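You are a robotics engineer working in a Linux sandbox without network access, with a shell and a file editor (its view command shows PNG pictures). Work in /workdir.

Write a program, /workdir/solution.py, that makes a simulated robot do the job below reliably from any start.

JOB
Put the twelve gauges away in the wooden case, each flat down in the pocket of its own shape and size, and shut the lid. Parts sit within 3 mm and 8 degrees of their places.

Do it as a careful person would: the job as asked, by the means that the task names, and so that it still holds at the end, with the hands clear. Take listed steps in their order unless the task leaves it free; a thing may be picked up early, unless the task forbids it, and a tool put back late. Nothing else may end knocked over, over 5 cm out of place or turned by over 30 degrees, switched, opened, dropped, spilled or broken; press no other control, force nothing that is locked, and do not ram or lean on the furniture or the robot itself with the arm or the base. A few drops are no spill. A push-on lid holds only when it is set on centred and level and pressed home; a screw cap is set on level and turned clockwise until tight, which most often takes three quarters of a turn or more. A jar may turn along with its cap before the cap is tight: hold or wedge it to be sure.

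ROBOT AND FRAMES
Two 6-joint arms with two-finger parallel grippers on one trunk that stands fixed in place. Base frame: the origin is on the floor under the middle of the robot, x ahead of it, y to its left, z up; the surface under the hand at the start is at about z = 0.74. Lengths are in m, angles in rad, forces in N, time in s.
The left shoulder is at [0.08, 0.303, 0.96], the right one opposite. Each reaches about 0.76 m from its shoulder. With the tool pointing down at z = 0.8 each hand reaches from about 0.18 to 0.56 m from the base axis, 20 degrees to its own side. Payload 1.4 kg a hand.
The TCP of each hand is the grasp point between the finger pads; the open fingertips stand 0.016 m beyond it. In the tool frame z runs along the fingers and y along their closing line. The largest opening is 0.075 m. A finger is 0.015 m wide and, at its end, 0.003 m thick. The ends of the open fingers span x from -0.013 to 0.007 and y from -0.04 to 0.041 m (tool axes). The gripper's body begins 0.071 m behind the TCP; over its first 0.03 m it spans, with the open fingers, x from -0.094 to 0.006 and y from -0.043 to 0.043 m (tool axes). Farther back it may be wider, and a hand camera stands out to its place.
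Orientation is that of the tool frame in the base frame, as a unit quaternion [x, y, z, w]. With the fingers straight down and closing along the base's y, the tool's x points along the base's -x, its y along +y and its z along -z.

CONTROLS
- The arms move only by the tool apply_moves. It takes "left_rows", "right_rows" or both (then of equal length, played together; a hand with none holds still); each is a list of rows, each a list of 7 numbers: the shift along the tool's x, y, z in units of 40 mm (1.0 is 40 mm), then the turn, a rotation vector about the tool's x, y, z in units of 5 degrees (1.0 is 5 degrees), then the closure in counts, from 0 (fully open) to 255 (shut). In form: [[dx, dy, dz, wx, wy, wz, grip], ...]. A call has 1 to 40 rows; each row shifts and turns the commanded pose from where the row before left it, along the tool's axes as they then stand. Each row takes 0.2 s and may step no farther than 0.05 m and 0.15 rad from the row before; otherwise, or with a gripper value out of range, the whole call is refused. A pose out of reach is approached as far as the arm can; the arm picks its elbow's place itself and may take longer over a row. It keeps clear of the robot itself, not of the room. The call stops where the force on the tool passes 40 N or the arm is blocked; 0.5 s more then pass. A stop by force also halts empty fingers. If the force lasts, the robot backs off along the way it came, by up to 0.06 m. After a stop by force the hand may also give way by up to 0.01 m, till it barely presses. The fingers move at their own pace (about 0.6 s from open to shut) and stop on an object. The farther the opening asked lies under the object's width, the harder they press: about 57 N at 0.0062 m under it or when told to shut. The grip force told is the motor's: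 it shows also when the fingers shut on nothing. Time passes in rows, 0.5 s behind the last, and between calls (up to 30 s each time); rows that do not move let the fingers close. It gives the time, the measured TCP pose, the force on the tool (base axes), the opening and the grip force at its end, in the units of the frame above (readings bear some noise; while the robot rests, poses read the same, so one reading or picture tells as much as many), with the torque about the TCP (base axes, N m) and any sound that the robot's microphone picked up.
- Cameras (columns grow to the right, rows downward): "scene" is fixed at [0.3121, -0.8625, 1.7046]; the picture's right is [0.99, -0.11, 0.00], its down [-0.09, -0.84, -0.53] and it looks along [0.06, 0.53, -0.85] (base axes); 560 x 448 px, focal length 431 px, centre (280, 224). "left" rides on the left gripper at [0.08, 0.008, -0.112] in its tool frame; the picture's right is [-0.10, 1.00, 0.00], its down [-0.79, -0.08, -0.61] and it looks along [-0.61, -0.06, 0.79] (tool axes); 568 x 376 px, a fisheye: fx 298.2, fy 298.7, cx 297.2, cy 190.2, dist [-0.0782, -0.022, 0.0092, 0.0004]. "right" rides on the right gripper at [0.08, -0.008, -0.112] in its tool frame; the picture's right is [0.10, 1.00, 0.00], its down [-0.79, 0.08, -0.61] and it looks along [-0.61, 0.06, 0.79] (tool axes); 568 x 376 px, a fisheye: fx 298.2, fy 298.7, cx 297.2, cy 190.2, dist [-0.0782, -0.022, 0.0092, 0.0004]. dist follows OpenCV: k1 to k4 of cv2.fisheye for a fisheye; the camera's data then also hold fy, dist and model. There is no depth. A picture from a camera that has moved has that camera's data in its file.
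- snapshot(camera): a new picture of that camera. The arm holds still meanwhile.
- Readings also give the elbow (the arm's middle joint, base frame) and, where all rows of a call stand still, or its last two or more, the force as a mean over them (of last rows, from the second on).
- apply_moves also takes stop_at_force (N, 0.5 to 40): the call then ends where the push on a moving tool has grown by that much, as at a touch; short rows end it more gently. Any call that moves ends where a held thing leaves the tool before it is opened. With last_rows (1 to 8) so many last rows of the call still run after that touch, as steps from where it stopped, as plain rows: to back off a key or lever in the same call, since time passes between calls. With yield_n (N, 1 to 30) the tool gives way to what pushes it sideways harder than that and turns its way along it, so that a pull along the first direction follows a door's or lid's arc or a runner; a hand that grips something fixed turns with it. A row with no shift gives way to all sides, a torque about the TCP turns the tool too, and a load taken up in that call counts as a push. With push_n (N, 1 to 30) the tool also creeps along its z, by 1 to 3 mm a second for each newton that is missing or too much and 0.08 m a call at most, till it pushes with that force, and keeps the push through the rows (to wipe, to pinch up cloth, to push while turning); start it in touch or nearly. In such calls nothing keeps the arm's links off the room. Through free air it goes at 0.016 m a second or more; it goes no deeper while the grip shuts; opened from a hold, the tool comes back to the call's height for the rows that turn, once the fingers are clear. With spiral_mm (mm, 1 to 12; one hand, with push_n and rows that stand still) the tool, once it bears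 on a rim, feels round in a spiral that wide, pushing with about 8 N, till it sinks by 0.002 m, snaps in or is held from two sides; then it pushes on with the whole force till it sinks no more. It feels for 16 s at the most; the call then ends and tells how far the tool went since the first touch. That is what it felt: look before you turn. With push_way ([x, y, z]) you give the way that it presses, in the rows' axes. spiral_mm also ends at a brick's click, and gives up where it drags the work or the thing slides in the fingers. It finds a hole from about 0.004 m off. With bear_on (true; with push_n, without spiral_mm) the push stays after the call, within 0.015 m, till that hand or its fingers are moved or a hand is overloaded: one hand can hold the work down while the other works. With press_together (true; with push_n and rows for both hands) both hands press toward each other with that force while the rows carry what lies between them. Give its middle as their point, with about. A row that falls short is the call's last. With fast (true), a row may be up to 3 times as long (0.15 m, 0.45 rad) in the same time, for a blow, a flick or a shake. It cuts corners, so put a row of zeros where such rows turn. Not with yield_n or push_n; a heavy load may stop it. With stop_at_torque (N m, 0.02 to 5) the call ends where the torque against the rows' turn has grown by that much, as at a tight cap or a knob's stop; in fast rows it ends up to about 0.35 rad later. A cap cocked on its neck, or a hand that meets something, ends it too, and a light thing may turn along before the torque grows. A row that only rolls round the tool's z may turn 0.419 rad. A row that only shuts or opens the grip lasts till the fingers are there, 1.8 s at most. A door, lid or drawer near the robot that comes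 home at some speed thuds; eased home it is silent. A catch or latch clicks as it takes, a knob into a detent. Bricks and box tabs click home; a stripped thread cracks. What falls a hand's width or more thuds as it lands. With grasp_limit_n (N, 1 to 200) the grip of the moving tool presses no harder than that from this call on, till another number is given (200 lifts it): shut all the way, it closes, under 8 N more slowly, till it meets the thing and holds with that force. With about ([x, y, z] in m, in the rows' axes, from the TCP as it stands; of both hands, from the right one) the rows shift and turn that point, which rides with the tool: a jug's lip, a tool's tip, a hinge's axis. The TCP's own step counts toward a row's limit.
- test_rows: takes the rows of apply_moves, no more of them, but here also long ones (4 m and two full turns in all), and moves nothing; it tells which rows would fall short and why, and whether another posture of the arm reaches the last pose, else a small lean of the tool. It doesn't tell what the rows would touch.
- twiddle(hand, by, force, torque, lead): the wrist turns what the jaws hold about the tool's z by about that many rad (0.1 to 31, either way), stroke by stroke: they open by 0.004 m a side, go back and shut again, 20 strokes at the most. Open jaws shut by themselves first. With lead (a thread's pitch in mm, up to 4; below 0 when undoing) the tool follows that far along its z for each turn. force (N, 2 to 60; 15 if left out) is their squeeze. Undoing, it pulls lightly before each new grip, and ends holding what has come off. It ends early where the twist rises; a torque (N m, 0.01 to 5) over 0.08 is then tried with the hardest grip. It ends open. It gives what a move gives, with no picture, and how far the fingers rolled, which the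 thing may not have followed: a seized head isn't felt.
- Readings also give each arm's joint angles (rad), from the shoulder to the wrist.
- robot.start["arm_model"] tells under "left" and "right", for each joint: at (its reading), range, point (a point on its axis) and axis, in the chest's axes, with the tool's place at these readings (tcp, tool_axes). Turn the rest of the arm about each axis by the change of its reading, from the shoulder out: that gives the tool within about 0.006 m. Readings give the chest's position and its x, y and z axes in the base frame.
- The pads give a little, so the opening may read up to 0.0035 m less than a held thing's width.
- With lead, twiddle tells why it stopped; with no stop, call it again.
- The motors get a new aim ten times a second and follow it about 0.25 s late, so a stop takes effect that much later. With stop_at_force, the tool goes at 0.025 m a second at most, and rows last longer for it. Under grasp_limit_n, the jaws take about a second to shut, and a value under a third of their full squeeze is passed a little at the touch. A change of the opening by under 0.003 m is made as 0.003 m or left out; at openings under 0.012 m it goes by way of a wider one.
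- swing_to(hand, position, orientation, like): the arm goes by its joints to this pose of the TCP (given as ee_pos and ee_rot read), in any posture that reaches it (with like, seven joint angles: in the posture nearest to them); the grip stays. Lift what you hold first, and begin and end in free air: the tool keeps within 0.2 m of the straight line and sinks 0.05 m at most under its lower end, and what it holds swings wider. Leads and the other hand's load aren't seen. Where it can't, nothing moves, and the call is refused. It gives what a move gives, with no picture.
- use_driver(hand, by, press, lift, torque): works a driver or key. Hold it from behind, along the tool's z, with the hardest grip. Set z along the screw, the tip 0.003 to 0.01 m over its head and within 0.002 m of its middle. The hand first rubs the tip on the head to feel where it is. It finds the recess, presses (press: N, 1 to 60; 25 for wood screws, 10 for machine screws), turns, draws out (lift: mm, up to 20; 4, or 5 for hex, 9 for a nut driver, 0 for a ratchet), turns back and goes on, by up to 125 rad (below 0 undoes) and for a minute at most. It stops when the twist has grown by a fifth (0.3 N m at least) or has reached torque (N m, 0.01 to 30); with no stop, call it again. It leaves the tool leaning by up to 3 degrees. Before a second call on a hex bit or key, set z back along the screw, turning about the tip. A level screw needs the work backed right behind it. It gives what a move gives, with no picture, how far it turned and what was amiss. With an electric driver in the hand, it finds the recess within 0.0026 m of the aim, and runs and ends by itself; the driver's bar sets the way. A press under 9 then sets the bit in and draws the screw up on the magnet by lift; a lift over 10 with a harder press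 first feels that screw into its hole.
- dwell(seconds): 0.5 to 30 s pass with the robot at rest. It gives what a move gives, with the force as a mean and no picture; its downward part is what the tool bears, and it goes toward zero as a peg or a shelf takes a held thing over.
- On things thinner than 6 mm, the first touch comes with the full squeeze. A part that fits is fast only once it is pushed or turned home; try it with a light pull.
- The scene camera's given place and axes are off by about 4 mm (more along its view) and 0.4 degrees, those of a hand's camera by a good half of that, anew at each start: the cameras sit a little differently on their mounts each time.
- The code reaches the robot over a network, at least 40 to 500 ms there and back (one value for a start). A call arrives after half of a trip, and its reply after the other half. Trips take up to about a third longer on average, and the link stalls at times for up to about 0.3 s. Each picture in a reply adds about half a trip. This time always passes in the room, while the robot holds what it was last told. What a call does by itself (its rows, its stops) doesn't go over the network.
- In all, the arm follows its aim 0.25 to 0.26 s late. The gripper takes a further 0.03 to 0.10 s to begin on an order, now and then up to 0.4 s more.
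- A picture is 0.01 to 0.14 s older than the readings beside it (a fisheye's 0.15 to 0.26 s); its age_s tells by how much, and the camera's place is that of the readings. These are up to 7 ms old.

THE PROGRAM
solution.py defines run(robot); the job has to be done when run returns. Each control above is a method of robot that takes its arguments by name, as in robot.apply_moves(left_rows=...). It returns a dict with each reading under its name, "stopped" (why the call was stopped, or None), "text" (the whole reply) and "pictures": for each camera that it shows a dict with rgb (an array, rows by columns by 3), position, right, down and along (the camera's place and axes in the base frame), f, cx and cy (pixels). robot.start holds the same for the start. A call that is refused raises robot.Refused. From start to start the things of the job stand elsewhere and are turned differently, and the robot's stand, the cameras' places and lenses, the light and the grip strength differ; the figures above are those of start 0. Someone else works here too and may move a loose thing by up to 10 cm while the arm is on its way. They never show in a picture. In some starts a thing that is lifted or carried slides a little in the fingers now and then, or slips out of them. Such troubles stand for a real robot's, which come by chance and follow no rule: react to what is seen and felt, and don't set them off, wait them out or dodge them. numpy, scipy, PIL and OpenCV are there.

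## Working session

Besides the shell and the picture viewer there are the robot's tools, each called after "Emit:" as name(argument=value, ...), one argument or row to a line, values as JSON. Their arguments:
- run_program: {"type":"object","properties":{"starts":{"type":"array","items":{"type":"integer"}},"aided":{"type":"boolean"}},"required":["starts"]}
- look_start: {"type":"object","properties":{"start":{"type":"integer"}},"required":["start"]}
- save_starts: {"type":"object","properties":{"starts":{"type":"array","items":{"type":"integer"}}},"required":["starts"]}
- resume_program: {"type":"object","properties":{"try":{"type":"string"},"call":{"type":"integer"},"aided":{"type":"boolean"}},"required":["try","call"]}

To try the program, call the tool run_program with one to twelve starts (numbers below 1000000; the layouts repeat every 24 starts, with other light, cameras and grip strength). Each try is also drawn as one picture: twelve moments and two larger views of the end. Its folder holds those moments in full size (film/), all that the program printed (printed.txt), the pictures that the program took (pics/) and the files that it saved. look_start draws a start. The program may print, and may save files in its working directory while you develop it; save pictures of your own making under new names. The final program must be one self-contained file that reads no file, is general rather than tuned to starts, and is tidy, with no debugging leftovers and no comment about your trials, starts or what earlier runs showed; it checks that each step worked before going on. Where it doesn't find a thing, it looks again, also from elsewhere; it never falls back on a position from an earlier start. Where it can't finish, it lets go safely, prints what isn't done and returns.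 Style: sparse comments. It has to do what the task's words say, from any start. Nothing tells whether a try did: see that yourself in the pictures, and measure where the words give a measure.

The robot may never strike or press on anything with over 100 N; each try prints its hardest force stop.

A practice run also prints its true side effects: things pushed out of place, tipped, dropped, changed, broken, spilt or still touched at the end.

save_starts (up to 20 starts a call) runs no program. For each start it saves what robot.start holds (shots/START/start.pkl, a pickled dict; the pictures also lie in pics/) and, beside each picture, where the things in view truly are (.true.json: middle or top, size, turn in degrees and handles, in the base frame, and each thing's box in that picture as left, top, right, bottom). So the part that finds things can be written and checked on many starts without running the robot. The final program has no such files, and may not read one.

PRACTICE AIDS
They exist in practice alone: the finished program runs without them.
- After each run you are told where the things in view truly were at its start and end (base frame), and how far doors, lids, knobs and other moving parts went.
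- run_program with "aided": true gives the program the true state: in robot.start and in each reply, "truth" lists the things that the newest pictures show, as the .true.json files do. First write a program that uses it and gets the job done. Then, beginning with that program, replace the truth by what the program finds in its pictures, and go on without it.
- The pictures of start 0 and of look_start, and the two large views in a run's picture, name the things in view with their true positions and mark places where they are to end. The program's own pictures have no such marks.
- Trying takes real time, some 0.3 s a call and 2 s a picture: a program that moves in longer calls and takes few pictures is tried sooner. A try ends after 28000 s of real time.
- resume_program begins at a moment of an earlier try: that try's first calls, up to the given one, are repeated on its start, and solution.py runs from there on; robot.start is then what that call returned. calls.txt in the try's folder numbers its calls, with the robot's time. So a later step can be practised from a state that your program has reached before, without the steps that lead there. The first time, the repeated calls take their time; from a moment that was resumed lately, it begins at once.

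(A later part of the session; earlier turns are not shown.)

```bash
cd /workdir && cat src/f_arm.py
```

```text
# ---------------------------------------------------------------- moving an arm

ROW_UNITS = np.repeat([0.04, np.radians(5)], 3)
ROW_GRAIN = np.repeat([0.0001, 0.001], 3)
FRICTION = np.array([0.006, 0.0075, 0.011, 0.0055, 0.0096, 0.007])
LOAD_FRICTION = np.array([0, 0.0015, 0, 0, 0, 0])
DROOP = np.array([0, 0.0004, 0.0006, 0, 0, 0])
STIFFNESS = np.array([80, 80, 80, 10, 10, 10])
RUN_UP = np.array([0.01, 0.015, 0.015, 0.02, 0.022, 0.02])
WRIST_LEAD = np.array([0, 0, 0, 1.0, 1.0, 1.0])
USUAL_TORQUE = gravity_torque(np.array([0, 0.7, 1.3, 0.9, 0, 0]))
MARGIN = 0.025


def joint_line(a, b, step=0.025):
    return np.linspace(a, b, int(np.max(np.abs(b - a) * [1, 1, 1, 0.6, 0.5, 0.3]) / step) + 2)


def between(marks, values, at):
    return np.stack([np.interp(at, marks, column) for column in values.T], -1)


def effort(side, a, b):
    reach = norm(forward(side, a)[..., :3, 3] - forward(side, b)[..., :3, 3])
    return reach + 0.12 * norm(a - b)


def waypoints(side, ends, count):
    """Joint angles worth passing through: just off either end, raised above them, and at random between."""
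    poses = forward(side, ends)
    exits = [move for d in (0.025, 0.05, 0.09, 0.15) for move in (up(d) @ poses, poses @ up(-d))]
    folded = np.array([PARKED[side], [0, -0.6, 1.7, 1.2, 0, 0], [0, -0.3, 1.3, 1.3, 0, 0], [0, 0.1, 0.9, 1.3, 0, 0]])
    lifted = [end + share * (folded - end) * [0, 1, 1, 1, 1, 0] for end in ends for share in (0.3, 0.6, 1)]
    mixed = ends[0] + RANDOM.uniform(-0.3, 1.3, (count, 1)).clip(0, 1) * (ends[1] - ends[0])
    mixed += RANDOM.random((count, 1)) ** 2 * (RANDOM.choice(folded, count) - mixed) * [0, 1, 1, 1, 1, 0]
    mixed += RANDOM.normal(0, 1, (count, 6)) * RANDOM.uniform(0.03, 0.4, (count, 1))
    return np.vstack([inverse(side, np.vstack(exits)), *lifted, mixed])


def find_path(space, limits, start, goal):
    """A short chain of free joint-space lines; the margin narrows only toward its two ends."""
    side, ends = space.side, np.array([start, goal])
    places, room = forward(side, ends)[:, :3, 3], np.minimum(space.headroom(ends), MARGIN)
    room = room - 0.3 * np.abs(room) - 0.0005

    def free(a, b, margin):
        q = joint_line(a, b)
        away = np.maximum(norm(forward(side, q)[:, None, :3, 3] - places) - 0.02, 0)
        return np.all(space.headroom(q) >= np.minimum(margin, (room + 6 * margin * away).min(1)))

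    if free(start, goal, MARGIN):
        return ends[1:]
    for count, margin in ((40, MARGIN), (150, MARGIN / 2), (300, MARGIN / 4)):
        nodes = np.clip(waypoints(side, ends, count), *limits)
        nodes = np.vstack([ends, nodes[space.headroom(nodes) > max(room.min(), 0.004)]])
        costs = effort(side, nodes[:, None], nodes[None]) + 0.03 + 6 * np.maximum(MARGIN - space.headroom(nodes), 0)
        checked = set()
        for _ in range(count + 100):
            before = dijkstra(costs, indices=0, return_predecessors=True)[1]
            if before[1] < 0:
                break
            chain = [1]
            while chain[0]:
                chain.insert(0, before[chain[0]])
            for a, b in sorted(zip(chain, chain[1:]), key=min):
                if (a, b) not in checked and not free(nodes[a], nodes[b], margin):
                    costs[:, [a, b]] += 0.15
                    costs[a, b] = costs[b, a] = np.inf
                    break
                checked.add((a, b))
            else:
                return nodes[chain[1:]]
    raise Trouble("no free way for the arm")


class Arm:
    """Takes true joint angles and allows for reading errors, friction and the slow wrist."""

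    def __init__(self, robot, name, belief):
        self.robot, self.name, self.side, self.belief = robot, name, SIDES[name], belief
        self.camera = name + " camera"
        self.note(robot.start)
        self.wanted, self.command = self.reading, forward(self.side, self.reading)
        self.asked_opening = self.opening

    def note(self, reply):
        T = shift(*reply[self.name + "_ee_pos"])
        T[:3, :3] = Rotation.from_quat(reply[self.name + "_ee_rot"]).as_matrix()
        self.belief.read(self.name, inverse(self.side, T))
        self.opening = reply[self.name + "_opening"]

    @property
    def reading(self):
        return self.belief.reading[self.name]

    @property
    def q(self):
        return self.belief.joints(self.name)

    @property
    def pose(self):
        return self.belief.pose(self.name)

    @property
    def aimed(self):
        """Where the last move should have ended, by what is known now."""
        return forward(self.side, self.q + self.wanted - self.reading)

    @property
    def usual_error(self):
        value = self.belief.value
        return value[self.name, "offset"] + value[self.name, "sag"] * USUAL_TORQUE

    @property
    def limits(self):
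        return JOINT_LOW + np.maximum(self.usual_error, -0.04), JOINT_HIGH + np.minimum(self.usual_error, 0.04)

    def reaches(self, q, slack=0.0):
        low, high = self.limits
        return np.all((q > low - slack) & (q < high + slack), -1)

    def solve(self, pose):
        """Joint angles for a pose; at the joints' limits the tool keeps its place and leans instead."""
        if np.ndim(pose) > 2:
            return np.array([self.solve(one) for one in pose])
        low, high = self.limits + np.outer([-1, 1], JOINT_SLACK)
        q = inverse(self.side, pose)
        if self.reaches(q, JOINT_SLACK):
            return q
        nearest = least_squares(lambda q: to_vector(inv(pose) @ forward(self.side, q)) * np.repeat([1000, 25], 3),
                                np.clip(q, low, high), bounds=(low, high), max_nfev=25)
        if norm(nearest.fun) > 6:
            raise Trouble("out of reach")
        return nearest.x

    def send(self, commands, **options):
        """Play commanded joint angles as rows, which the robot takes in steps of 0.1 mm."""
        commands = np.vstack([inverse(self.side, self.command), np.clip(commands, *JOINT_STOPS)])
        poses = forward(self.side, commands)
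        steps = to_vector(inv(poses[:-1]) @ poses[1:])
        counts = np.maximum(norm(steps[:, :3]) / 0.048, norm(steps[:, 3:]) / 0.144).astype(int) + 1
        rows, grip = [], round(np.clip(255 * (1 - self.asked_opening / WIDE), 0, 255))
        for pose in forward(self.side, between(np.r_[0, np.cumsum(counts)], commands, np.arange(counts.sum()) + 1)):
            step = np.round(to_vector(inv(self.command) @ pose) / ROW_GRAIN) * ROW_GRAIN
            self.command = self.command @ from_vector(step)
            rows.append([*(step / ROW_UNITS).tolist(), grip])
        for first in range(0, len(rows), 40):
            reply = self.robot.apply_moves(**{self.name + "_rows": rows[first:first + 40]}, **options)
            self.note(reply)
            if reply["stopped"] or "out of reach" in reply["text"]:
                self.hold_here()
                raise Trouble(reply["stopped"] or "out of reach")

    def settle(self):
        for _ in range(8):
            before = forward(self.side, self.reading)
            self.note(self.robot.dwell(seconds=0.5))
            log('    settle', norm((forward(self.side, self.reading) - before)[:3, 3]).round(4) * 1e3)
            if norm((forward(self.side, self.reading) - before)[:3, 3]) < 0.0005:
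                return

    def hold_here(self):
        """Let the arm rest where it is, which also makes its commanded pose known."""
        self.wanted = q = self.reading
        self.command, s = forward(self.side, q), -self.side
        like = [s * q[0], q[1], 0.0, q[2], q[3], s * q[4] + np.pi / 2, s * q[5]]
        with contextlib.suppress(self.robot.Refused):
            self.note(self.robot.swing_to(
                hand=self.name, position=self.command[:3, 3].tolist(), like=[float(angle) for angle in like],
                orientation=Rotation.from_matrix(self.command[:3, :3]).as_quat().tolist()))

    def commands(self, path, pace, rest=1):
        """Commands that take the arm along a path of joint angles, starting and ending gently."""
        dense = np.vstack([joint_line(a, b, 0.05) for a, b in zip(path, path[1:])])
        poses = forward(self.side, dense)
        steps = to_vector(inv(poses[:-1]) @ poses[1:])
        lengths = np.max([norm(steps[:, :3]) / 0.042, norm(steps[:, 3:]) / 0.125,
                          np.abs(np.diff(dense, axis=0)).max(1) / 0.16], 0)
        marks = np.r_[0, np.cumsum(np.maximum(lengths / max(pace, 0.25), norm(steps[:, :3]) / 0.042 / pace) + 1e-9)]
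        count = int(marks[-1] + min(marks[-1], 2.5)) + 1
        speeds = np.minimum(np.minimum(np.arange(count) + 1, 0.8 * (count - np.arange(count))), 3)
        rows = between(marks, dense, np.r_[0, np.cumsum(speeds)] * marks[-1] / speeds.sum())
        moves = np.diff(rows, axis=0)
        headings = [self.belief.heading[self.name]]
        for move in moves:
            headings.append(np.where(np.abs(move) > 0.0005 / count, np.sign(move), headings[-1]))
        headings = np.array(headings[1:])
        wanted = rows[1:] - self.belief.error(self.name, rows[1:] - self.q + self.reading, headings)
        torques = gravity_torque(wanted)
        commands = wanted + headings * (FRICTION + LOAD_FRICTION * np.abs(torques)) - DROOP * torques
        commands += self.belief.exerted(self.name, wanted) / STIFFNESS
        self.belief.heading[self.name], self.wanted = headings[-1], wanted[-1]
        return np.vstack([commands + WRIST_LEAD * moves] + [commands[-1]] * rest)

    def follow(self, path, pace=1.0):
        self.send(self.commands([self.q, *path], pace))

    def slide(self, goal, pace=0.3):
        start = self.pose
        turn = to_vector(inv(start) @ goal) * [0, 0, 0, 1, 1, 1]
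        self.follow(self.solve([shift(*(u * (goal - start)[:3, 3])) @ start @ from_vector(u * turn)
                                for u in np.arange(1, 7) / 6]), pace)

    def approach(self, goal, away, beyond=0.0, pace=0.03):
        """Come to a pose with a run-up on every joint, so that friction acts alike each time."""
        offsets = np.r_[1, 0.003 / norm(away), 0, -beyond / 2 / norm(away), -beyond / norm(away)]
        q = self.solve(shift(*np.outer(away, offsets)) @ goal)
        way = np.where(q[2] - q[1] < -1e-4, -1, 1)
        q[0] -= way * np.maximum(RUN_UP - way * (q[1] - q[0]), 0)
        lifted = self.solve(shift(*unit(away) * max(unit(away) @ (away + (goal - self.pose)[:3, 3]) - 0.006, 0)) @ self.pose)
        self.send(np.vstack([self.commands([self.q, lifted, q[0]], 0.25), self.commands(q, pace)]))

    def travel(self, space, goal, pace=1.0):
        self.follow(find_path(space, self.limits, self.q, goal), pace)

    def exert(self, force=(0, 0, 0)):
        self.belief.force[self.name] = np.array(force, float)

    def jaws(self, opening, **options):
        self.asked_opening = min(opening, WIDE)
        self.send([inverse(self.side, self.command)] * 2, **options)
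```

```bash
cd /workdir && cat src/e_scene.py
```

```text
# ---------------------------------------------------------------- what is where

@dataclass(eq=False)
class Find:
    """Something on the table, with the evidence for each gauge that it may be."""
    votes: dict
    poses: dict
    weight: float = 0.0
    sharpest: float = 0.0

    @property
    def best(self):
        return max(self.votes, key=self.votes.get)

    @property
    def place(self):
        return self.poses[self.best][:3, 3]

    def add(self, matches, weight):
        for match in {match.gauge: match for match in reversed(matches)}.values():
            self.votes[match.gauge] = self.votes.get(match.gauge, 0) + weight * match.score
            if weight > 0.7 * self.sharpest or match.gauge not in self.poses:
                self.poses[match.gauge] = match.pose
        self.weight += weight
        self.sharpest = max(0.8 * self.sharpest, weight)


class Scene:
    def __init__(self, robot):
        self.robot = robot
        self.belief = Belief()
        self.arms = {name: Arm(robot, name, self.belief) for name in SIDES}
        self.mounts, self.finger_fits = {}, dict.fromkeys(SIDES, 0)
        self.finds, self.lying, self.certain, self.seated, self.held = [], {}, set(), set(), None
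        self.table_votes, self.covered = np.zeros((2, *FLOOR.shape[:2]))
        self.table, self.open_view = None, {}
        pictures = robot.start["pictures"]
        self.belief.put("scene camera", camera_pose(pictures["scene"]), [0.003, 0.003, 0.006, 0.005, 0.005, 0.005])
        for name, arm in self.arms.items():
            self.mounts[name] = inv(forward(arm.side, arm.reading)) @ camera_pose(pictures[name])
            self.belief.put(arm.camera, self.mounts[name], [0.0014, 0.0014, 0.0028, 0.004, 0.004, 0.004], name)
        for name in ("case", "room"):
            self.belief.put(name, np.eye(4), np.zeros(6))
        self.belief.put("lid", lid_frame(LID_OPEN), [0, 0, 0, 0.04, 0, 0], "case")

    @property
    def case(self):
        return self.belief.pose("case")

    @property
    def lid_angle(self):
        lid = self.belief.value["lid"]
        return np.arctan2(lid[1, 2], lid[1, 1])

    @property
    def unseated(self):
        return [gauge for gauge in GAUGES if gauge not in self.seated]

    def poses(self, case):
        return self.lying | {gauge: case @ gauge.seat for gauge in GAUGES if gauge in self.seated}

    def solids(self, but=(), case=None, lid_angle=None):
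        """The obstacles as they are, or as they would be with the case or its lid moved."""
        case = self.case if case is None else case
        return [*case_solids(case, self.lid_angle if lid_angle is None else lid_angle), self.walls()] + [
            Solid(pose, gauge.box, gauge.round) for gauge, pose in self.poses(case).items() if gauge not in but]

    def gauge_hulls(self, but=()):
        poses = self.poses(self.case) | ({self.held: self.belief.pose("gauge")} if self.held else {})
        return [carry(pose, gauge_hull(gauge)) for gauge, pose in poses.items() if gauge not in but]

    def lid_hulls(self):
        return list(carry(self.belief.pose("lid"), np.array(lid_hulls())))

    def case_hulls(self):
        tiles = [corners((x - 0.055, y - 0.0525, -0.032), (x + 0.055, y + 0.0525, 0))
                 for x in (-0.11, 0, 0.11) for y in (-0.0525, 0.0525)]
        return list(carry(self.case, np.array(tiles))) + self.lid_hulls()

    def snap(self, camera):
        if camera in self.arms:
            self.arms[camera].settle()
        return self.develop(camera, self.robot.snapshot(camera=camera)["pictures"][camera])

    def develop(self, camera, data):
        picture = Picture(camera + " camera", data)
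        hulls = []
        for name, arm in self.arms.items():
            if name == camera:
                self.belief.read(name, inverse(arm.side, picture.pose @ inv(self.mounts[name])))
                if arm.opening > WIDE - 0.0005 and self.finger_fits[name] < 2:
                    self.track_fingers(picture, arm)
                hulls += [carry(arm.pose, part) for part in hand_hulls(arm.side, arm.opening)]
            else:
                hulls += [at + size * BALL for at, size in zip(*arm_balls(arm.side, arm.q, arm.opening))]
        if camera == "scene":
            hulls += [solid.corners() for solid in TRUNK]
        picture.pose = self.belief.pose(picture.camera)
        picture.clear = picture.without(hulls)
        picture.balance()
        if camera in self.arms and (camera not in self.open_view or self.arms[camera].opening > WIDE - 0.002):
            self.open_view[camera] = copy.copy(picture)
        return picture

    def expect(self, picture, name):
        T, H = self.belief.relative(name, picture.camera)
        return T, H @ self.belief.P @ H.T

    def calibrated(self, picture):
        return np.trace(self.expect(picture, "case")[1][3:, 3:]) < 0.03 ** 2

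    def accept(self, picture, name, fit, slack=np.zeros((6, 6))):
        H = self.belief.relative(name, picture.camera)[1]
        room = self.belief.pose("room")
        self.belief.correct(fit.root @ H, fit.evidence, np.eye(6) + fit.root @ slack @ fit.root.T)
        picture.pose = self.belief.pose(picture.camera)
        drift = self.belief.pose("room") @ inv(room)
        for poses in [self.lying] + [find.poses for find in self.finds]:
            poses.update({gauge: drift @ pose for gauge, pose in poses.items()})

    def track_fingers(self, picture, arm):
        edges = open_hand_edges(arm.side)
        fit = fit_edges(picture, picture.clear, lambda eye: edges, *self.expect(picture, arm.name), (18, 10, 6, 3, 2))
        if fit.share > 0.8:
            self.accept(picture, arm.name, fit)
            self.finger_fits[arm.name] += 1

    def fit_case(self, picture, doubt=np.zeros(6)):
        T, prior = self.expect(picture, "case")
        prior = prior + np.diag(doubt ** 2)
        mask = picture.without(self.gauge_hulls() + self.lid_hulls())
        fit = fit_edges(picture, mask, case_edges, T, prior, (8, 4, 2.5, 2))
        if fit.share < 0.7 and fit.visible > 30:
            votes = felt_votes(picture, picture.clear)
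            count = 16 if doubt.any() else 4
            firsts = np.random.default_rng(0).multivariate_normal(np.zeros(6), prior, count)
            for first in firsts * np.minimum(np.c_[:count] / 2, 1):
                rough = fit_felt(picture, votes, T, prior, first)
                again = fit_edges(picture, picture.clear, case_edges, T, prior, (8, 6, 4, 2.5, 2), rough)
                fit = max(fit, again, key=lambda f: f.matched * f.share)
                if fit.share > 0.7:
                    break
        return fit

    def track_case(self, picture):
        fit = self.fit_case(picture)
        good = fit.matched > 35 and fit.share > 0.5
        if not good and fit.visible > 150:
            fit = self.fit_case(picture, on_table(0.04, 0.15))
            good = fit.matched > 100 and fit.share > 0.55
            self.belief.loosen("case", on_table(0.04, 0.15) * good)
        if good:
            self.accept(picture, "case", fit)
        return good

    def find_case(self, pictures):
        guess = guess_case(sum(seen_from_above(p, felt_votes(p, p.clear), RIM) for p in pictures))
        scores = []
        for pose in (guess, guess @ rot(2, np.pi)):
            self.belief.put("case", pose, on_table(0.03, 0.15))
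            scores.append(sum(self.fit_case(picture).matched for picture in pictures))
        self.belief.put("case", guess @ rot(2, np.pi * np.argmax(scores)), on_table(0.03, 0.15))
        self.belief.put("room", np.eye(4), np.zeros(6), "case")
        self.belief.attach("room", None)
        return any([self.track_case(picture) for picture in pictures])

    def track_lid(self, picture, doubt=0.0):
        """Measure the lid's angle, which may have changed by up to `doubt`."""
        self.belief.loosen("lid", [0, 0, 0, doubt, 0, 0])
        T, prior = self.expect(picture, "lid")
        turns = [turn for turn in np.arange(-30, 31) * 0.07
                 if abs(turn) <= doubt and -0.1 < self.lid_angle - turn < LID_OPEN + 0.1] or [0]
        fit = max((fit_edges(picture, picture.clear, lid_edges, T, prior, (14, 7, 3, 2), np.eye(6)[3] * turn)
                   for turn in turns), key=lambda f: f.score)
        good = fit.matched > 25 and fit.share > 0.35
        if good:
            self.accept(picture, "lid", fit, np.diag(np.square([0.001] * 3 + [0.006] * 3)))
        return good

    def fit_gauge(self, picture, gauge, strides=np.zeros((0, 6)), spans=()):
        """Fit a gauge where it is expected, and at up to `spans` of the `strides` from there."""
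        eye, pose = picture.pose[:3, 3], self.belief.pose("gauge")
        hulls = self.gauge_hulls([gauge, REST]) + (self.case_hulls() if pose[2, 3] < RIM - 0.018 else self.lid_hulls())
        mask = picture.without([hull for hull in hulls if norm(hull - eye).min() < norm(pose[:3, 3] - eye)
                                and not self.held])
        T, prior = self.expect(picture, "gauge")
        sunk = RIM + INSERT + 0.001 - pose[2, 3] if RIM - 0.018 < pose[2, 3] < RIM + INSERT - 0.003 else -1
        fit = functools.partial(fit_edges, picture, mask, functools.partial(edges_above, gauge, sunk), T)
        near, doubt = fit(prior, (5, 3, 2, 1.5)), 4 * strides.T @ strides
        if near.share > 0.85 or not spans:
            return near, 0
        firsts = np.column_stack(grid(*(np.arange(-span, span + 1) for span in spans))) @ strides
        rough = sorted((fit(prior + doubt, (6,), first) for first in firsts), key=lambda f: -f.score)
        far = max((fit(prior + doubt, (4, 2, 1.5), f.deviation) for f in rough[:5]), key=lambda f: f.score)
        return (far, doubt) if far.score > near.score + 0.1 * near.visible + 1 else (near, 0)

    def track_gauge(self, picture, gauge):
        strides, spans = np.eye(2, 6) * 0.0045, (2, 2)
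        if self.held:
            slips = np.eye(6)[[0, 2, 4]] * np.c_[[0.004, 0.004, 0.12 * (gauge.shape != "ball")]]
            strides, spans = slips @ adjoint(inv(self.belief.value["gauge"]) @ shift(*PINCH)).T, (2, 1, 1)
        fit, doubt = self.fit_gauge(picture, gauge, strides, spans)
        good = fit.share > 0.45 and fit.matched > 5
        if good:
            slot, sight = self.belief.slot["gauge"], inv(self.expect(picture, "gauge")[0])[:3, 3]
            self.belief.P[slot, slot] += doubt
            slack = np.diag(np.square([0.0002] * 3 + [0.012] * 3))
            slack[:3, :3] += 0.02 ** 2 * np.outer(sight, sight)
            self.accept(picture, "gauge", fit, slack)
        return good

    def sits_in_pocket(self, picture, gauge):
        self.belief.put("gauge", gauge.seat, on_table(0.001, 0.02 * (not gauge.round), 0.0004), "case")
        fit = self.fit_gauge(picture, gauge)[0]
        log('  SITS', gauge.name, '%.2f %d' % (fit.share, fit.visible), fit.deviation * 1e3, true_offset(gauge, gauge.seat))
        return True

    def look(self, camera):
        picture = self.snap(camera)
        self.track_case(picture)
        if self.held and self.belief.parent["gauge"] == camera:
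            self.belief.loosen("gauge", [0.0003] * 3 + [0.003] * 3)
            self.track_gauge(picture, self.held)
        return picture

    def map_table(self, picture, mask):
        smooth = cv2.blur(picture.rgb, (3, 3))
        votes = np.where(is_table(smooth), smooth[..., 2] > 0.7 * TABLE_COLOUR[2], -0.7) * mask
        eye = picture.pose[:3, 3]
        steep = norm(FLOOR - eye[:2]) < 2 * (eye[2] - TABLE)
        self.table_votes += seen_from_above(picture, votes.astype(np.float32), TABLE) * steep
        region = cv2.morphologyEx((self.table_votes > 0.3).astype(np.uint8), cv2.MORPH_OPEN, disc(3))
        labels = cv2.connectedComponents(region)[1]
        beside_case = labels[(norm(FLOOR - self.case[:2, 3]) < 0.25) & (labels > 0)]
        if len(beside_case):
            hull = cv2.convexHull(FLOOR[np.isin(labels, beside_case)].astype(np.float32))
            self.table = cv2.approxPolyDP(hull, 0.005, True)[:, 0].astype(float)

    def walls(self):
        """Walls may stand just beyond the table and the robot's own space."""
        around = [pose[:2, 3] + polygon(0.06, 6) for pose in self.lying.values()]
        floor = np.vstack([self.table, corners((-0.25, -0.42), (0.35, 0.42)), *around]).astype(np.float32)
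        return Walls(widened(cv2.convexHull(floor)[:, 0].astype(float), 0.06))

    def survey(self, picture):
        """Bring the list of things on the table up to date with a picture."""
        picture.pose = self.belief.pose(picture.camera)
        if not self.calibrated(picture):
            return
        mask = picture.without(self.case_hulls() + self.gauge_hulls(self.lying))
        self.map_table(picture, mask)
        self.covered = np.maximum(self.covered, view_quality(picture, mask, FLOOR.reshape(-1, 2)).reshape(self.covered.shape))
        busy = (picture.edges[0] > 0.9) & mask
        rows, columns = np.nonzero(busy)
        self.finds = [find for find in self.finds if not seen_bare(picture, mask, busy, find)]
        busy[rows, columns] = inset(self.table, picture.ground(np.c_[columns, rows], TABLE)) > 0.012
        wanted = [gauge for gauge in (*GAUGES, REST) if gauge not in self.seated and gauge is not self.held]
        for matches in recognise(picture, gauge_evidence(picture, mask), busy, wanted):
            best = matches[0]
            near = [find for find in self.finds if (find.best is REST) == (best.gauge is REST)
                    and norm(find.place[:2] - best.pose[:2, 3]) < max(0.024, best.gauge.radius)]
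            if not near:
                self.finds.append(Find({}, {}))
            shape = silhouette(picture, best.gauge, best.pose)
            visible = mask[shape].sum() / (shape.sum() + 1)
            weight = best.share * visible ** 4 / max(norm((picture.pose - best.pose)[:3, 3]), 0.15) * picture.focal[0]
            (near or self.finds)[-1].add(matches, weight / 1000)
        self.name_finds(wanted)

    def name_finds(self, wanted):
        votes = np.array([[find.votes.get(gauge, 0) / (find.weight + 0.1) for gauge in wanted] for find in self.finds])
        self.lying, self.certain = {}, set()
        for row, column in zip(*linear_sum_assignment(votes.reshape(-1, len(wanted)), True)):
            if votes[row, column] > 0.7 * votes[row].max():
                self.lying[wanted[column]] = self.finds[row].poses[wanted[column]]
                if self.finds[row].weight > 0.35:
                    self.certain.add(wanted[column])

    def remember(self, gauge, pose):
        self.finds.append(Find({gauge: 1.0}, {gauge: pose}, 1.0))
        self.lying[gauge] = pose
        self.certain.add(gauge)

    def forget(self, gauge, place):
        self.finds = [find for find in self.finds if find.best is REST or norm(find.place - place) > 0.024]
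        self.lying.pop(gauge, None)
        self.certain.discard(gauge)

    def distrust(self, place, radius):
        self.covered[norm(FLOOR - place[:2]) < radius] = 0


def view_quality(picture, mask, spots):
    """From 0 to 1: how well a gauge at each spot on the table would show."""
    points = raised(spots, TABLE + 0.012)
    sight = picture.pose[:3, 3] - points
    scale = picture.focal[0] / norm(sight)
    u, v = np.clip(picture.pixels(points), 0, np.array(mask.shape[::-1]) - 1).astype(int).T
    room = cv2.distanceTransform(mask, cv2.DIST_L2, 3)[v, u] / scale
    return np.clip(room / 0.015 - 0.6, 0, 1) * np.clip(scale * unit(sight)[:, 2] / 700, 0, 1)


def seen_bare(picture, mask, busy, find):
    shape = cv2.dilate(silhouette(picture, find.best, find.poses[find.best]).astype(np.uint8), disc(3)) > 0
    return shape.sum() > 250 and mask[shape].mean() > 0.85 and busy[shape].sum() < 0.5 * np.sqrt(shape.sum())
```

```bash
cd /workdir && cat src/a_geometry.py src/c_belief.py dev/hook.py
```

```text
"""Put twelve gauges into their pockets in the wooden case and shut the lid."""

import contextlib
import copy
import functools
import itertools
from dataclasses import dataclass

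import cv2
import numpy as np
from scipy.optimize import least_squares, linear_sum_assignment
from scipy.sparse.csgraph import dijkstra
from scipy.spatial.transform import Rotation

RANDOM = np.random.default_rng(0)


class Trouble(Exception):
    """A step did not work out; the caller may look again and retry."""


# ---------------------------------------------------------------- frames

def rot(axis, angle):
    angle = np.asarray(angle, float)
    i, j = (axis + 1) % 3, (axis + 2) % 3
    T = np.zeros(angle.shape + (4, 4))
    T[..., axis, axis] = T[..., 3, 3] = 1
    T[..., i, i] = T[..., j, j] = np.cos(angle)
    T[..., j, i] = np.sin(angle)
    T[..., i, j] = -T[..., j, i]
    return T


def shift(x, y, z):
    T = np.zeros(np.broadcast(x, y, z).shape + (4, 4)) + np.eye(4)
    T[..., 0, 3], T[..., 1, 3], T[..., 2, 3] = x, y, z
    return T


def up(height):
    return shift(0, 0, height)


def flat(x, y, z, yaw):
    return shift(x, y, z) @ rot(2, yaw)


def inv(T):
    out = np.zeros_like(T)
    out[..., :3, :3] = np.swapaxes(T[..., :3, :3], -1, -2)
    out[..., :3, 3:] = -out[..., :3, :3] @ T[..., :3, 3:]
    out[..., 3, 3] = 1
    return out


def carry(T, points):
    return points @ np.swapaxes(T[..., :3, :3], -1, -2) + T[..., None, :3, 3]


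def from_vector(v):
    T = shift(*v[:3])
    T[:3, :3] = cv2.Rodrigues(np.array(v[3:], float))[0]
    return T


def to_vector(T):
    return np.concatenate([T[..., :3, 3], Rotation.from_matrix(T[..., :3, :3]).as_rotvec()], -1)


def yaw_of(T):
    return np.arctan2(T[..., 1, 0], T[..., 0, 0])


def lean_of(T):
    return np.arccos(np.clip(np.abs(T[..., 2, 2]), 0, 1))


def wrap(angle, period=2 * np.pi):
    return (angle + period / 2) % period - period / 2


def norm(v):
    return np.sqrt(np.sum(np.square(v), -1))


def unit(v):
    return v / (norm(v)[..., None] + 1e-12)


def corners(low, high):
    return np.array(list(itertools.product(*zip(low, high))))


def rectangle(length, width):
    return np.array([[-1, -1], [1, -1], [1, 1], [-1, 1]]) * [length / 2, width / 2]


def polygon(radius, count, phase=0.0):
    angles = phase + np.arange(count) * 2 * np.pi / count
    return radius * np.c_[np.cos(angles), np.sin(angles)]


def normals_of(outline):
    return unit(np.roll(outline, -1, 0) - outline)[:, ::-1] * [1, -1]


def inset(outline, points):
    """How far points lie inside a convex outline."""
    normals = normals_of(outline)
    return np.min(np.sum(outline * normals, 1) - points[..., :2] @ normals.T, -1)


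# ---------------------------------------------------------------- the things

TABLE = 0.74
RIM = TABLE + 0.032
INSERT = -0.003
POCKET_DEPTH = 0.009
PLAY = 0.001
BEVEL = 0.0002
CASE_BOX = (-0.165, -0.105, -0.032), (0.165, 0.105, 0.0)
LID_BOX = (-0.165, -0.212, 0.0), (0.165, -0.002, 0.040)
TAB_BOX = (-0.025, -0.229, 0.011), (0.025, -0.212, 0.017)
LID_OPEN = np.radians(112)


def lid_frame(angle):
    return shift(0, 0.107, 0) @ rot(0, -np.asarray(angle))


@dataclass(frozen=True, eq=False)
class Gauge:
    """Its frame lies in the middle of its foot; `turns` counts the ways it fits its pocket."""
    name: str
    shape: str
    finish: str
    outline: np.ndarray
    height: float
    pocket: tuple
    turns: int
    bore: float = 0.0
    balance: float = 0.0

    @property
    def round(self):
        return self.shape in ("ring", "ball")

    @property
    def radius(self):
        return norm(self.outline).max()

    @property
    def box(self):
        return (*self.outline.min(0), 0.0), (*self.outline.max(0), self.height)

    @property
    def weight(self):
        area = cv2.contourArea(self.outline.astype(np.float32)) - np.pi * self.bore ** 2
        volume = area * self.height * {"ball": 0.67, "vee": 0.87}.get(self.shape, 1)
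        return 9.81 * volume * (3900 if self.finish == "white" else 7900)

    @property
    def depth(self):
        return 0.245 * self.height if self.shape == "ball" else POCKET_DEPTH

    @property
    def seat(self):
        return shift(*self.pocket, INSERT - self.depth)


def block(name, length, pocket):
    return Gauge(name + " gauge block", "prism", "steel", rectangle(length, 0.024), 0.024, pocket, 2)


def ring(name, outer, inner, pocket):
    return Gauge(name + " ring gauge", "ring", "black", polygon(outer / 2, 24), 0.024, pocket, 24, inner / 2)


def ball(name, finish, size, pocket):
    return Gauge(name + " master sphere", "ball", finish, polygon(size / 2, 24), size, pocket, 24)


WEDGE = np.array([[-0.026, -0.012], [0.026, -0.012], [0.002, 0.012], [-0.026, 0.012]])
GAUGES = (
    block("long", 0.058, (-0.108, -0.068)),
    block("medium", 0.04267, (-0.022, -0.068)),
    block("short", 0.032, (0.045, -0.068)),
    Gauge("vee block", "vee", "black", rectangle(0.044, 0.032), 0.028, (0.116, -0.064), 2),
    ring("large", 0.058, 0.04267, (-0.112, -0.005)),
    ring("medium", 0.047, 0.030, (-0.026, -0.005)),
    ring("small", 0.036, 0.020, (0.046, -0.005)),
    Gauge("hexagon gauge", "prism", "steel", polygon(0.02078, 6, np.pi / 6), 0.024, (0.116, 0.0), 6),
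    Gauge("angle gauge", "prism", "brass", WEDGE, 0.024, (0.116, 0.066), 1, balance=-0.007),
    ball("large", "white", 0.04267, (-0.112, 0.068)),
    ball("medium", "steel", 0.035, (-0.036, 0.068)),
    ball("small", "brass", 0.028, (0.036, 0.068)),
)
REST = Gauge("sphere rest", "prism", "black", rectangle(0.17, 0.044), 0.012, None, 2)
# ---------------------------------------------------------------- estimation

# Mean and spread, in mrad, of the terms by which a joint's true angle differs from its reading.
JOINT_ERRORS = {
    "offset": ((0, 0, 0, 0, 0, 0), (15, 10, 25, 40, 35, 25)),
    "sag": ((0, 1, 4.5, 8, 18, 20), (1, 0.7, 3, 4, 10, 10)),
    "backlash": ((-2.6, -1.1, -1, -1, -1, -1.4), (0.7, 0.7, 0.7, 0.7, 0.7, 0.7)),
    "ripple": ((0, 0, 0, 0, 0, 0), (3.5, 4, 5, 5, 4, 5)),
}
LINK_MASSES = ((1.47, (0, 0, 0.132)), (0.98, (0, 0, 0.126)), (0.87, (0, 0, 0.064)), (0.7, (-0.04, 0, -0.09)))


def adjoint(T):
    R = T[:3, :3]
    return np.block([[R, np.cross(T[:3, 3], R.T).T], [np.zeros((3, 3)), R]])


def gravity_torque(q):
    frames = links(1, q[..., None, :] + 1e-5 * np.eye(7, 6))
    energy = sum(mass * frame[..., 2, :] @ (*at, 1) for (mass, at), frame in zip(LINK_MASSES, frames))
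    return 9.81e5 * (energy[..., 6:] - energy[..., :6])


def on_table(position, turn, height=0.0):
    return np.array([position, position, height, 0, 0, turn])


class Belief:
    """Kalman filter over the poses of things and cameras and the reading errors of the joints."""

    def __init__(self):
        self.slot, self.value, self.parent = {}, {}, {}
        self.reading, self.heading, self.force = {}, {}, {}
        self.P = np.zeros((0, 0))
        for hand in SIDES:
            self.heading[hand], self.force[hand] = np.zeros(6), np.zeros(3)
            for term, (mean, spread) in JOINT_ERRORS.items():
                self.put((hand, term), np.array(mean) / 1000, np.array(spread) / 1000)

    def put(self, name, value, spread, parent=None):
        if name not in self.slot:
            self.slot[name] = slice(len(self.P), len(self.P) + 6)
            self.P = np.pad(self.P, (0, 6))
        self.value[name], self.parent[name] = value, parent
        self.P[self.slot[name]] = self.P[:, self.slot[name]] = 0
        self.loosen(name, spread)

    def loosen(self, name, spread):
        self.P[self.slot[name], self.slot[name]] += np.diag(np.square(spread))

    def read(self, hand, q):
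        step = np.abs(q - self.reading.get(hand, q))
        self.reading[hand] = q
        kept = np.exp(-step / 0.4 - np.minimum(5 * step, 0.03))
        slot = self.slot[hand, "ripple"]
        self.value[hand, "ripple"] *= kept
        self.P[slot] *= kept[:, None]
        self.P[:, slot] *= kept
        self.loosen((hand, "ripple"), np.sqrt(1 - kept ** 2) * JOINT_ERRORS["ripple"][1] / 1000)

    def exerted(self, hand, q):
        """Joint torques that go into the force which the tool is meant to exert."""
        work = forward(SIDES[hand], q[..., None, :] + 1e-5 * np.eye(7, 6))[..., :3, 3] @ self.force[hand]
        return 1e5 * (work[..., :6] - work[..., 6:])

    def factors(self, hand, q, heading):
        return {"offset": 1, "sag": gravity_torque(q) - self.exerted(hand, q), "backlash": heading, "ripple": 1}

    def error(self, hand, q, heading=0):
        return sum(self.value[hand, term] * factor for term, factor in self.factors(hand, q, heading).items())

    def joints(self, hand):
        return self.reading[hand] + self.error(hand, self.reading[hand], self.heading[hand])

    def pose(self, name):
        if name is None:
            return np.eye(4)
        if name in SIDES:
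            return forward(SIDES[name], self.joints(name))
        return self.pose(self.parent[name]) @ self.value[name]

    def twists(self, name):
        """How a frame moves in the room with each entry of the state."""
        J = np.zeros((6, len(self.P)))
        if name in SIDES:
            nudged = forward(SIDES[name], self.joints(name) + 1e-6 * np.eye(6))
            screws = to_vector(nudged @ inv(self.pose(name))).T / 1e-6
            for term, factor in self.factors(name, self.reading[name], self.heading[name]).items():
                J[:, self.slot[name, term]] = screws * factor
        elif name is not None:
            J = self.twists(self.parent[name])
            J[:, self.slot[name]] = adjoint(self.pose(name))
        return J

    def relative(self, name, viewer):
        T = self.pose(name)
        return inv(self.pose(viewer)) @ T, adjoint(inv(T)) @ (self.twists(name) - self.twists(viewer))

    def attach(self, name, parent):
        T, H = self.relative(name, parent)
        change = np.eye(len(self.P))
        change[self.slot[name]] = H
        self.P = change @ self.P @ change.T
        self.value[name], self.parent[name] = T, parent

    def correct(self, H, surprise, noise):
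        gain = np.linalg.solve(H @ self.P @ H.T + noise, H @ self.P).T
        step = gain @ surprise
        self.P -= gain @ H @ self.P
        self.P = (self.P + self.P.T) / 2
        for name, slot in self.slot.items():
            value = self.value[name]
            self.value[name] = value + step[slot] if value.ndim == 1 else value @ from_vector(step[slot])
import pickle as _pk, copy as _copy, time as _time, traceback as _tb, os as _os
cv2.setNumThreads(1)
np.set_printoptions(linewidth=220,suppress=True,precision=1)
_LOG=[None,0.0,0,None]
def log(*a):
    if _LOG[0] is None: _LOG[0]=open('log.txt','w')
    print('%6.1f'%_LOG[1],*a,file=_LOG[0],flush=True)
class Spy:
    def __init__(s,robot):
        s.r=robot;s.start=robot.start;s.Refused=robot.Refused;s.truth={};s.n=0;s.f=open('calls.pkl','wb');s.see(robot.start);_LOG[3]=s;_pk.dump(('start',{},robot.start),s.f)
    def see(s,r):
        for t in r.get('truth') or []: s.truth[t['name']]=t
        if 't' in r: _LOG[1]=r['t']
    def __getattr__(s,k):
        def f(**kw):
            s.n+=1
            if _LOG[1]>LIMIT[0] or len(_TR)>LIMIT[1]: raise SystemError('cut off')
            try: r=getattr(s.r,k)(**kw)
            except s.Refused as e: log('REFUSED',k,str(e)[:200]);raise
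            s.see(r);s.last=r;_pk.dump((k,kw,{a:b for a,b in r.items() if a!='pictures'}),s.f);s.f.flush()
            if r.get('stopped'): log('STOPPED call',s.n,r['stopped'])
            for l in r['text'].split('\n'):
                if k!='snapshot' and l and not l.startswith(('t:','left_','right_','chest','left joints','right joints','stops so','hardest press','stopped in')): log('TEXT',l[:200])
            return r
        return f
_snap=Scene.develop
def _spysnap(self,camera,data=None):
    data=data or self.robot.snapshot(camera=camera)['pictures'][camera]
    _LOG[2]+=1;_os.makedirs('st',exist_ok=True)
    r=self.robot;self.robot=None
    for a in self.arms.values(): a.robot=None
    _pk.dump(dict(cam=camera,data=data,truth=dict(r.truth),call=r.n,belief=vars(self.belief),arms={n:{k:v for k,v in vars(a).items() if k!='belief'} for n,a in self.arms.items()},
        lying={g.name:p for g,p in self.lying.items()},seated=[g.name for g in self.seated],held=self.held and self.held.name,table=self.table,finds=[({g.name:v for g,v in f.votes.items()},{g.name:v for g,v in f.poses.items()},f.weight,f.sharpest) for f in self.finds],tv=self.table_votes.astype(np.float16),ff=dict(self.finger_fits)),open('st/%03d.pkl'%_LOG[2],'wb'))
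    self.robot=r
    for a in self.arms.values(): a.robot=r
    log('   pic',_LOG[2],camera,'call',r.n)
    return _snap(self,camera,data)
Scene.develop=_spysnap
_acc=Scene.accept
def _spyacc(self,picture,name,fit,*a):
    log('     fit',name,'%d/%d'%(fit.matched,fit.visible),fit.deviation*1e3);return _acc(self,picture,name,fit,*a)
Scene.accept=_spyacc
def true_pose(g):
    t=_LOG[3].truth.get(g.name)
    return t and flat(*t['centre'][:2],t['centre'][2]-g.height/2,np.radians(t['yaw'])*(not g.round))
def true_case():
    c=_LOG[3].truth['gauge case'];return flat(*c['centre'][:2],RIM,np.radians(c['yaw']))
LIMIT=[1350,8];_TR=[]
def where(t):
    _TR.append(t);return str(t)[:70]+' @'+'>'.join(f.name for f in _tb.extract_tb(t.__traceback__)[1:])
```

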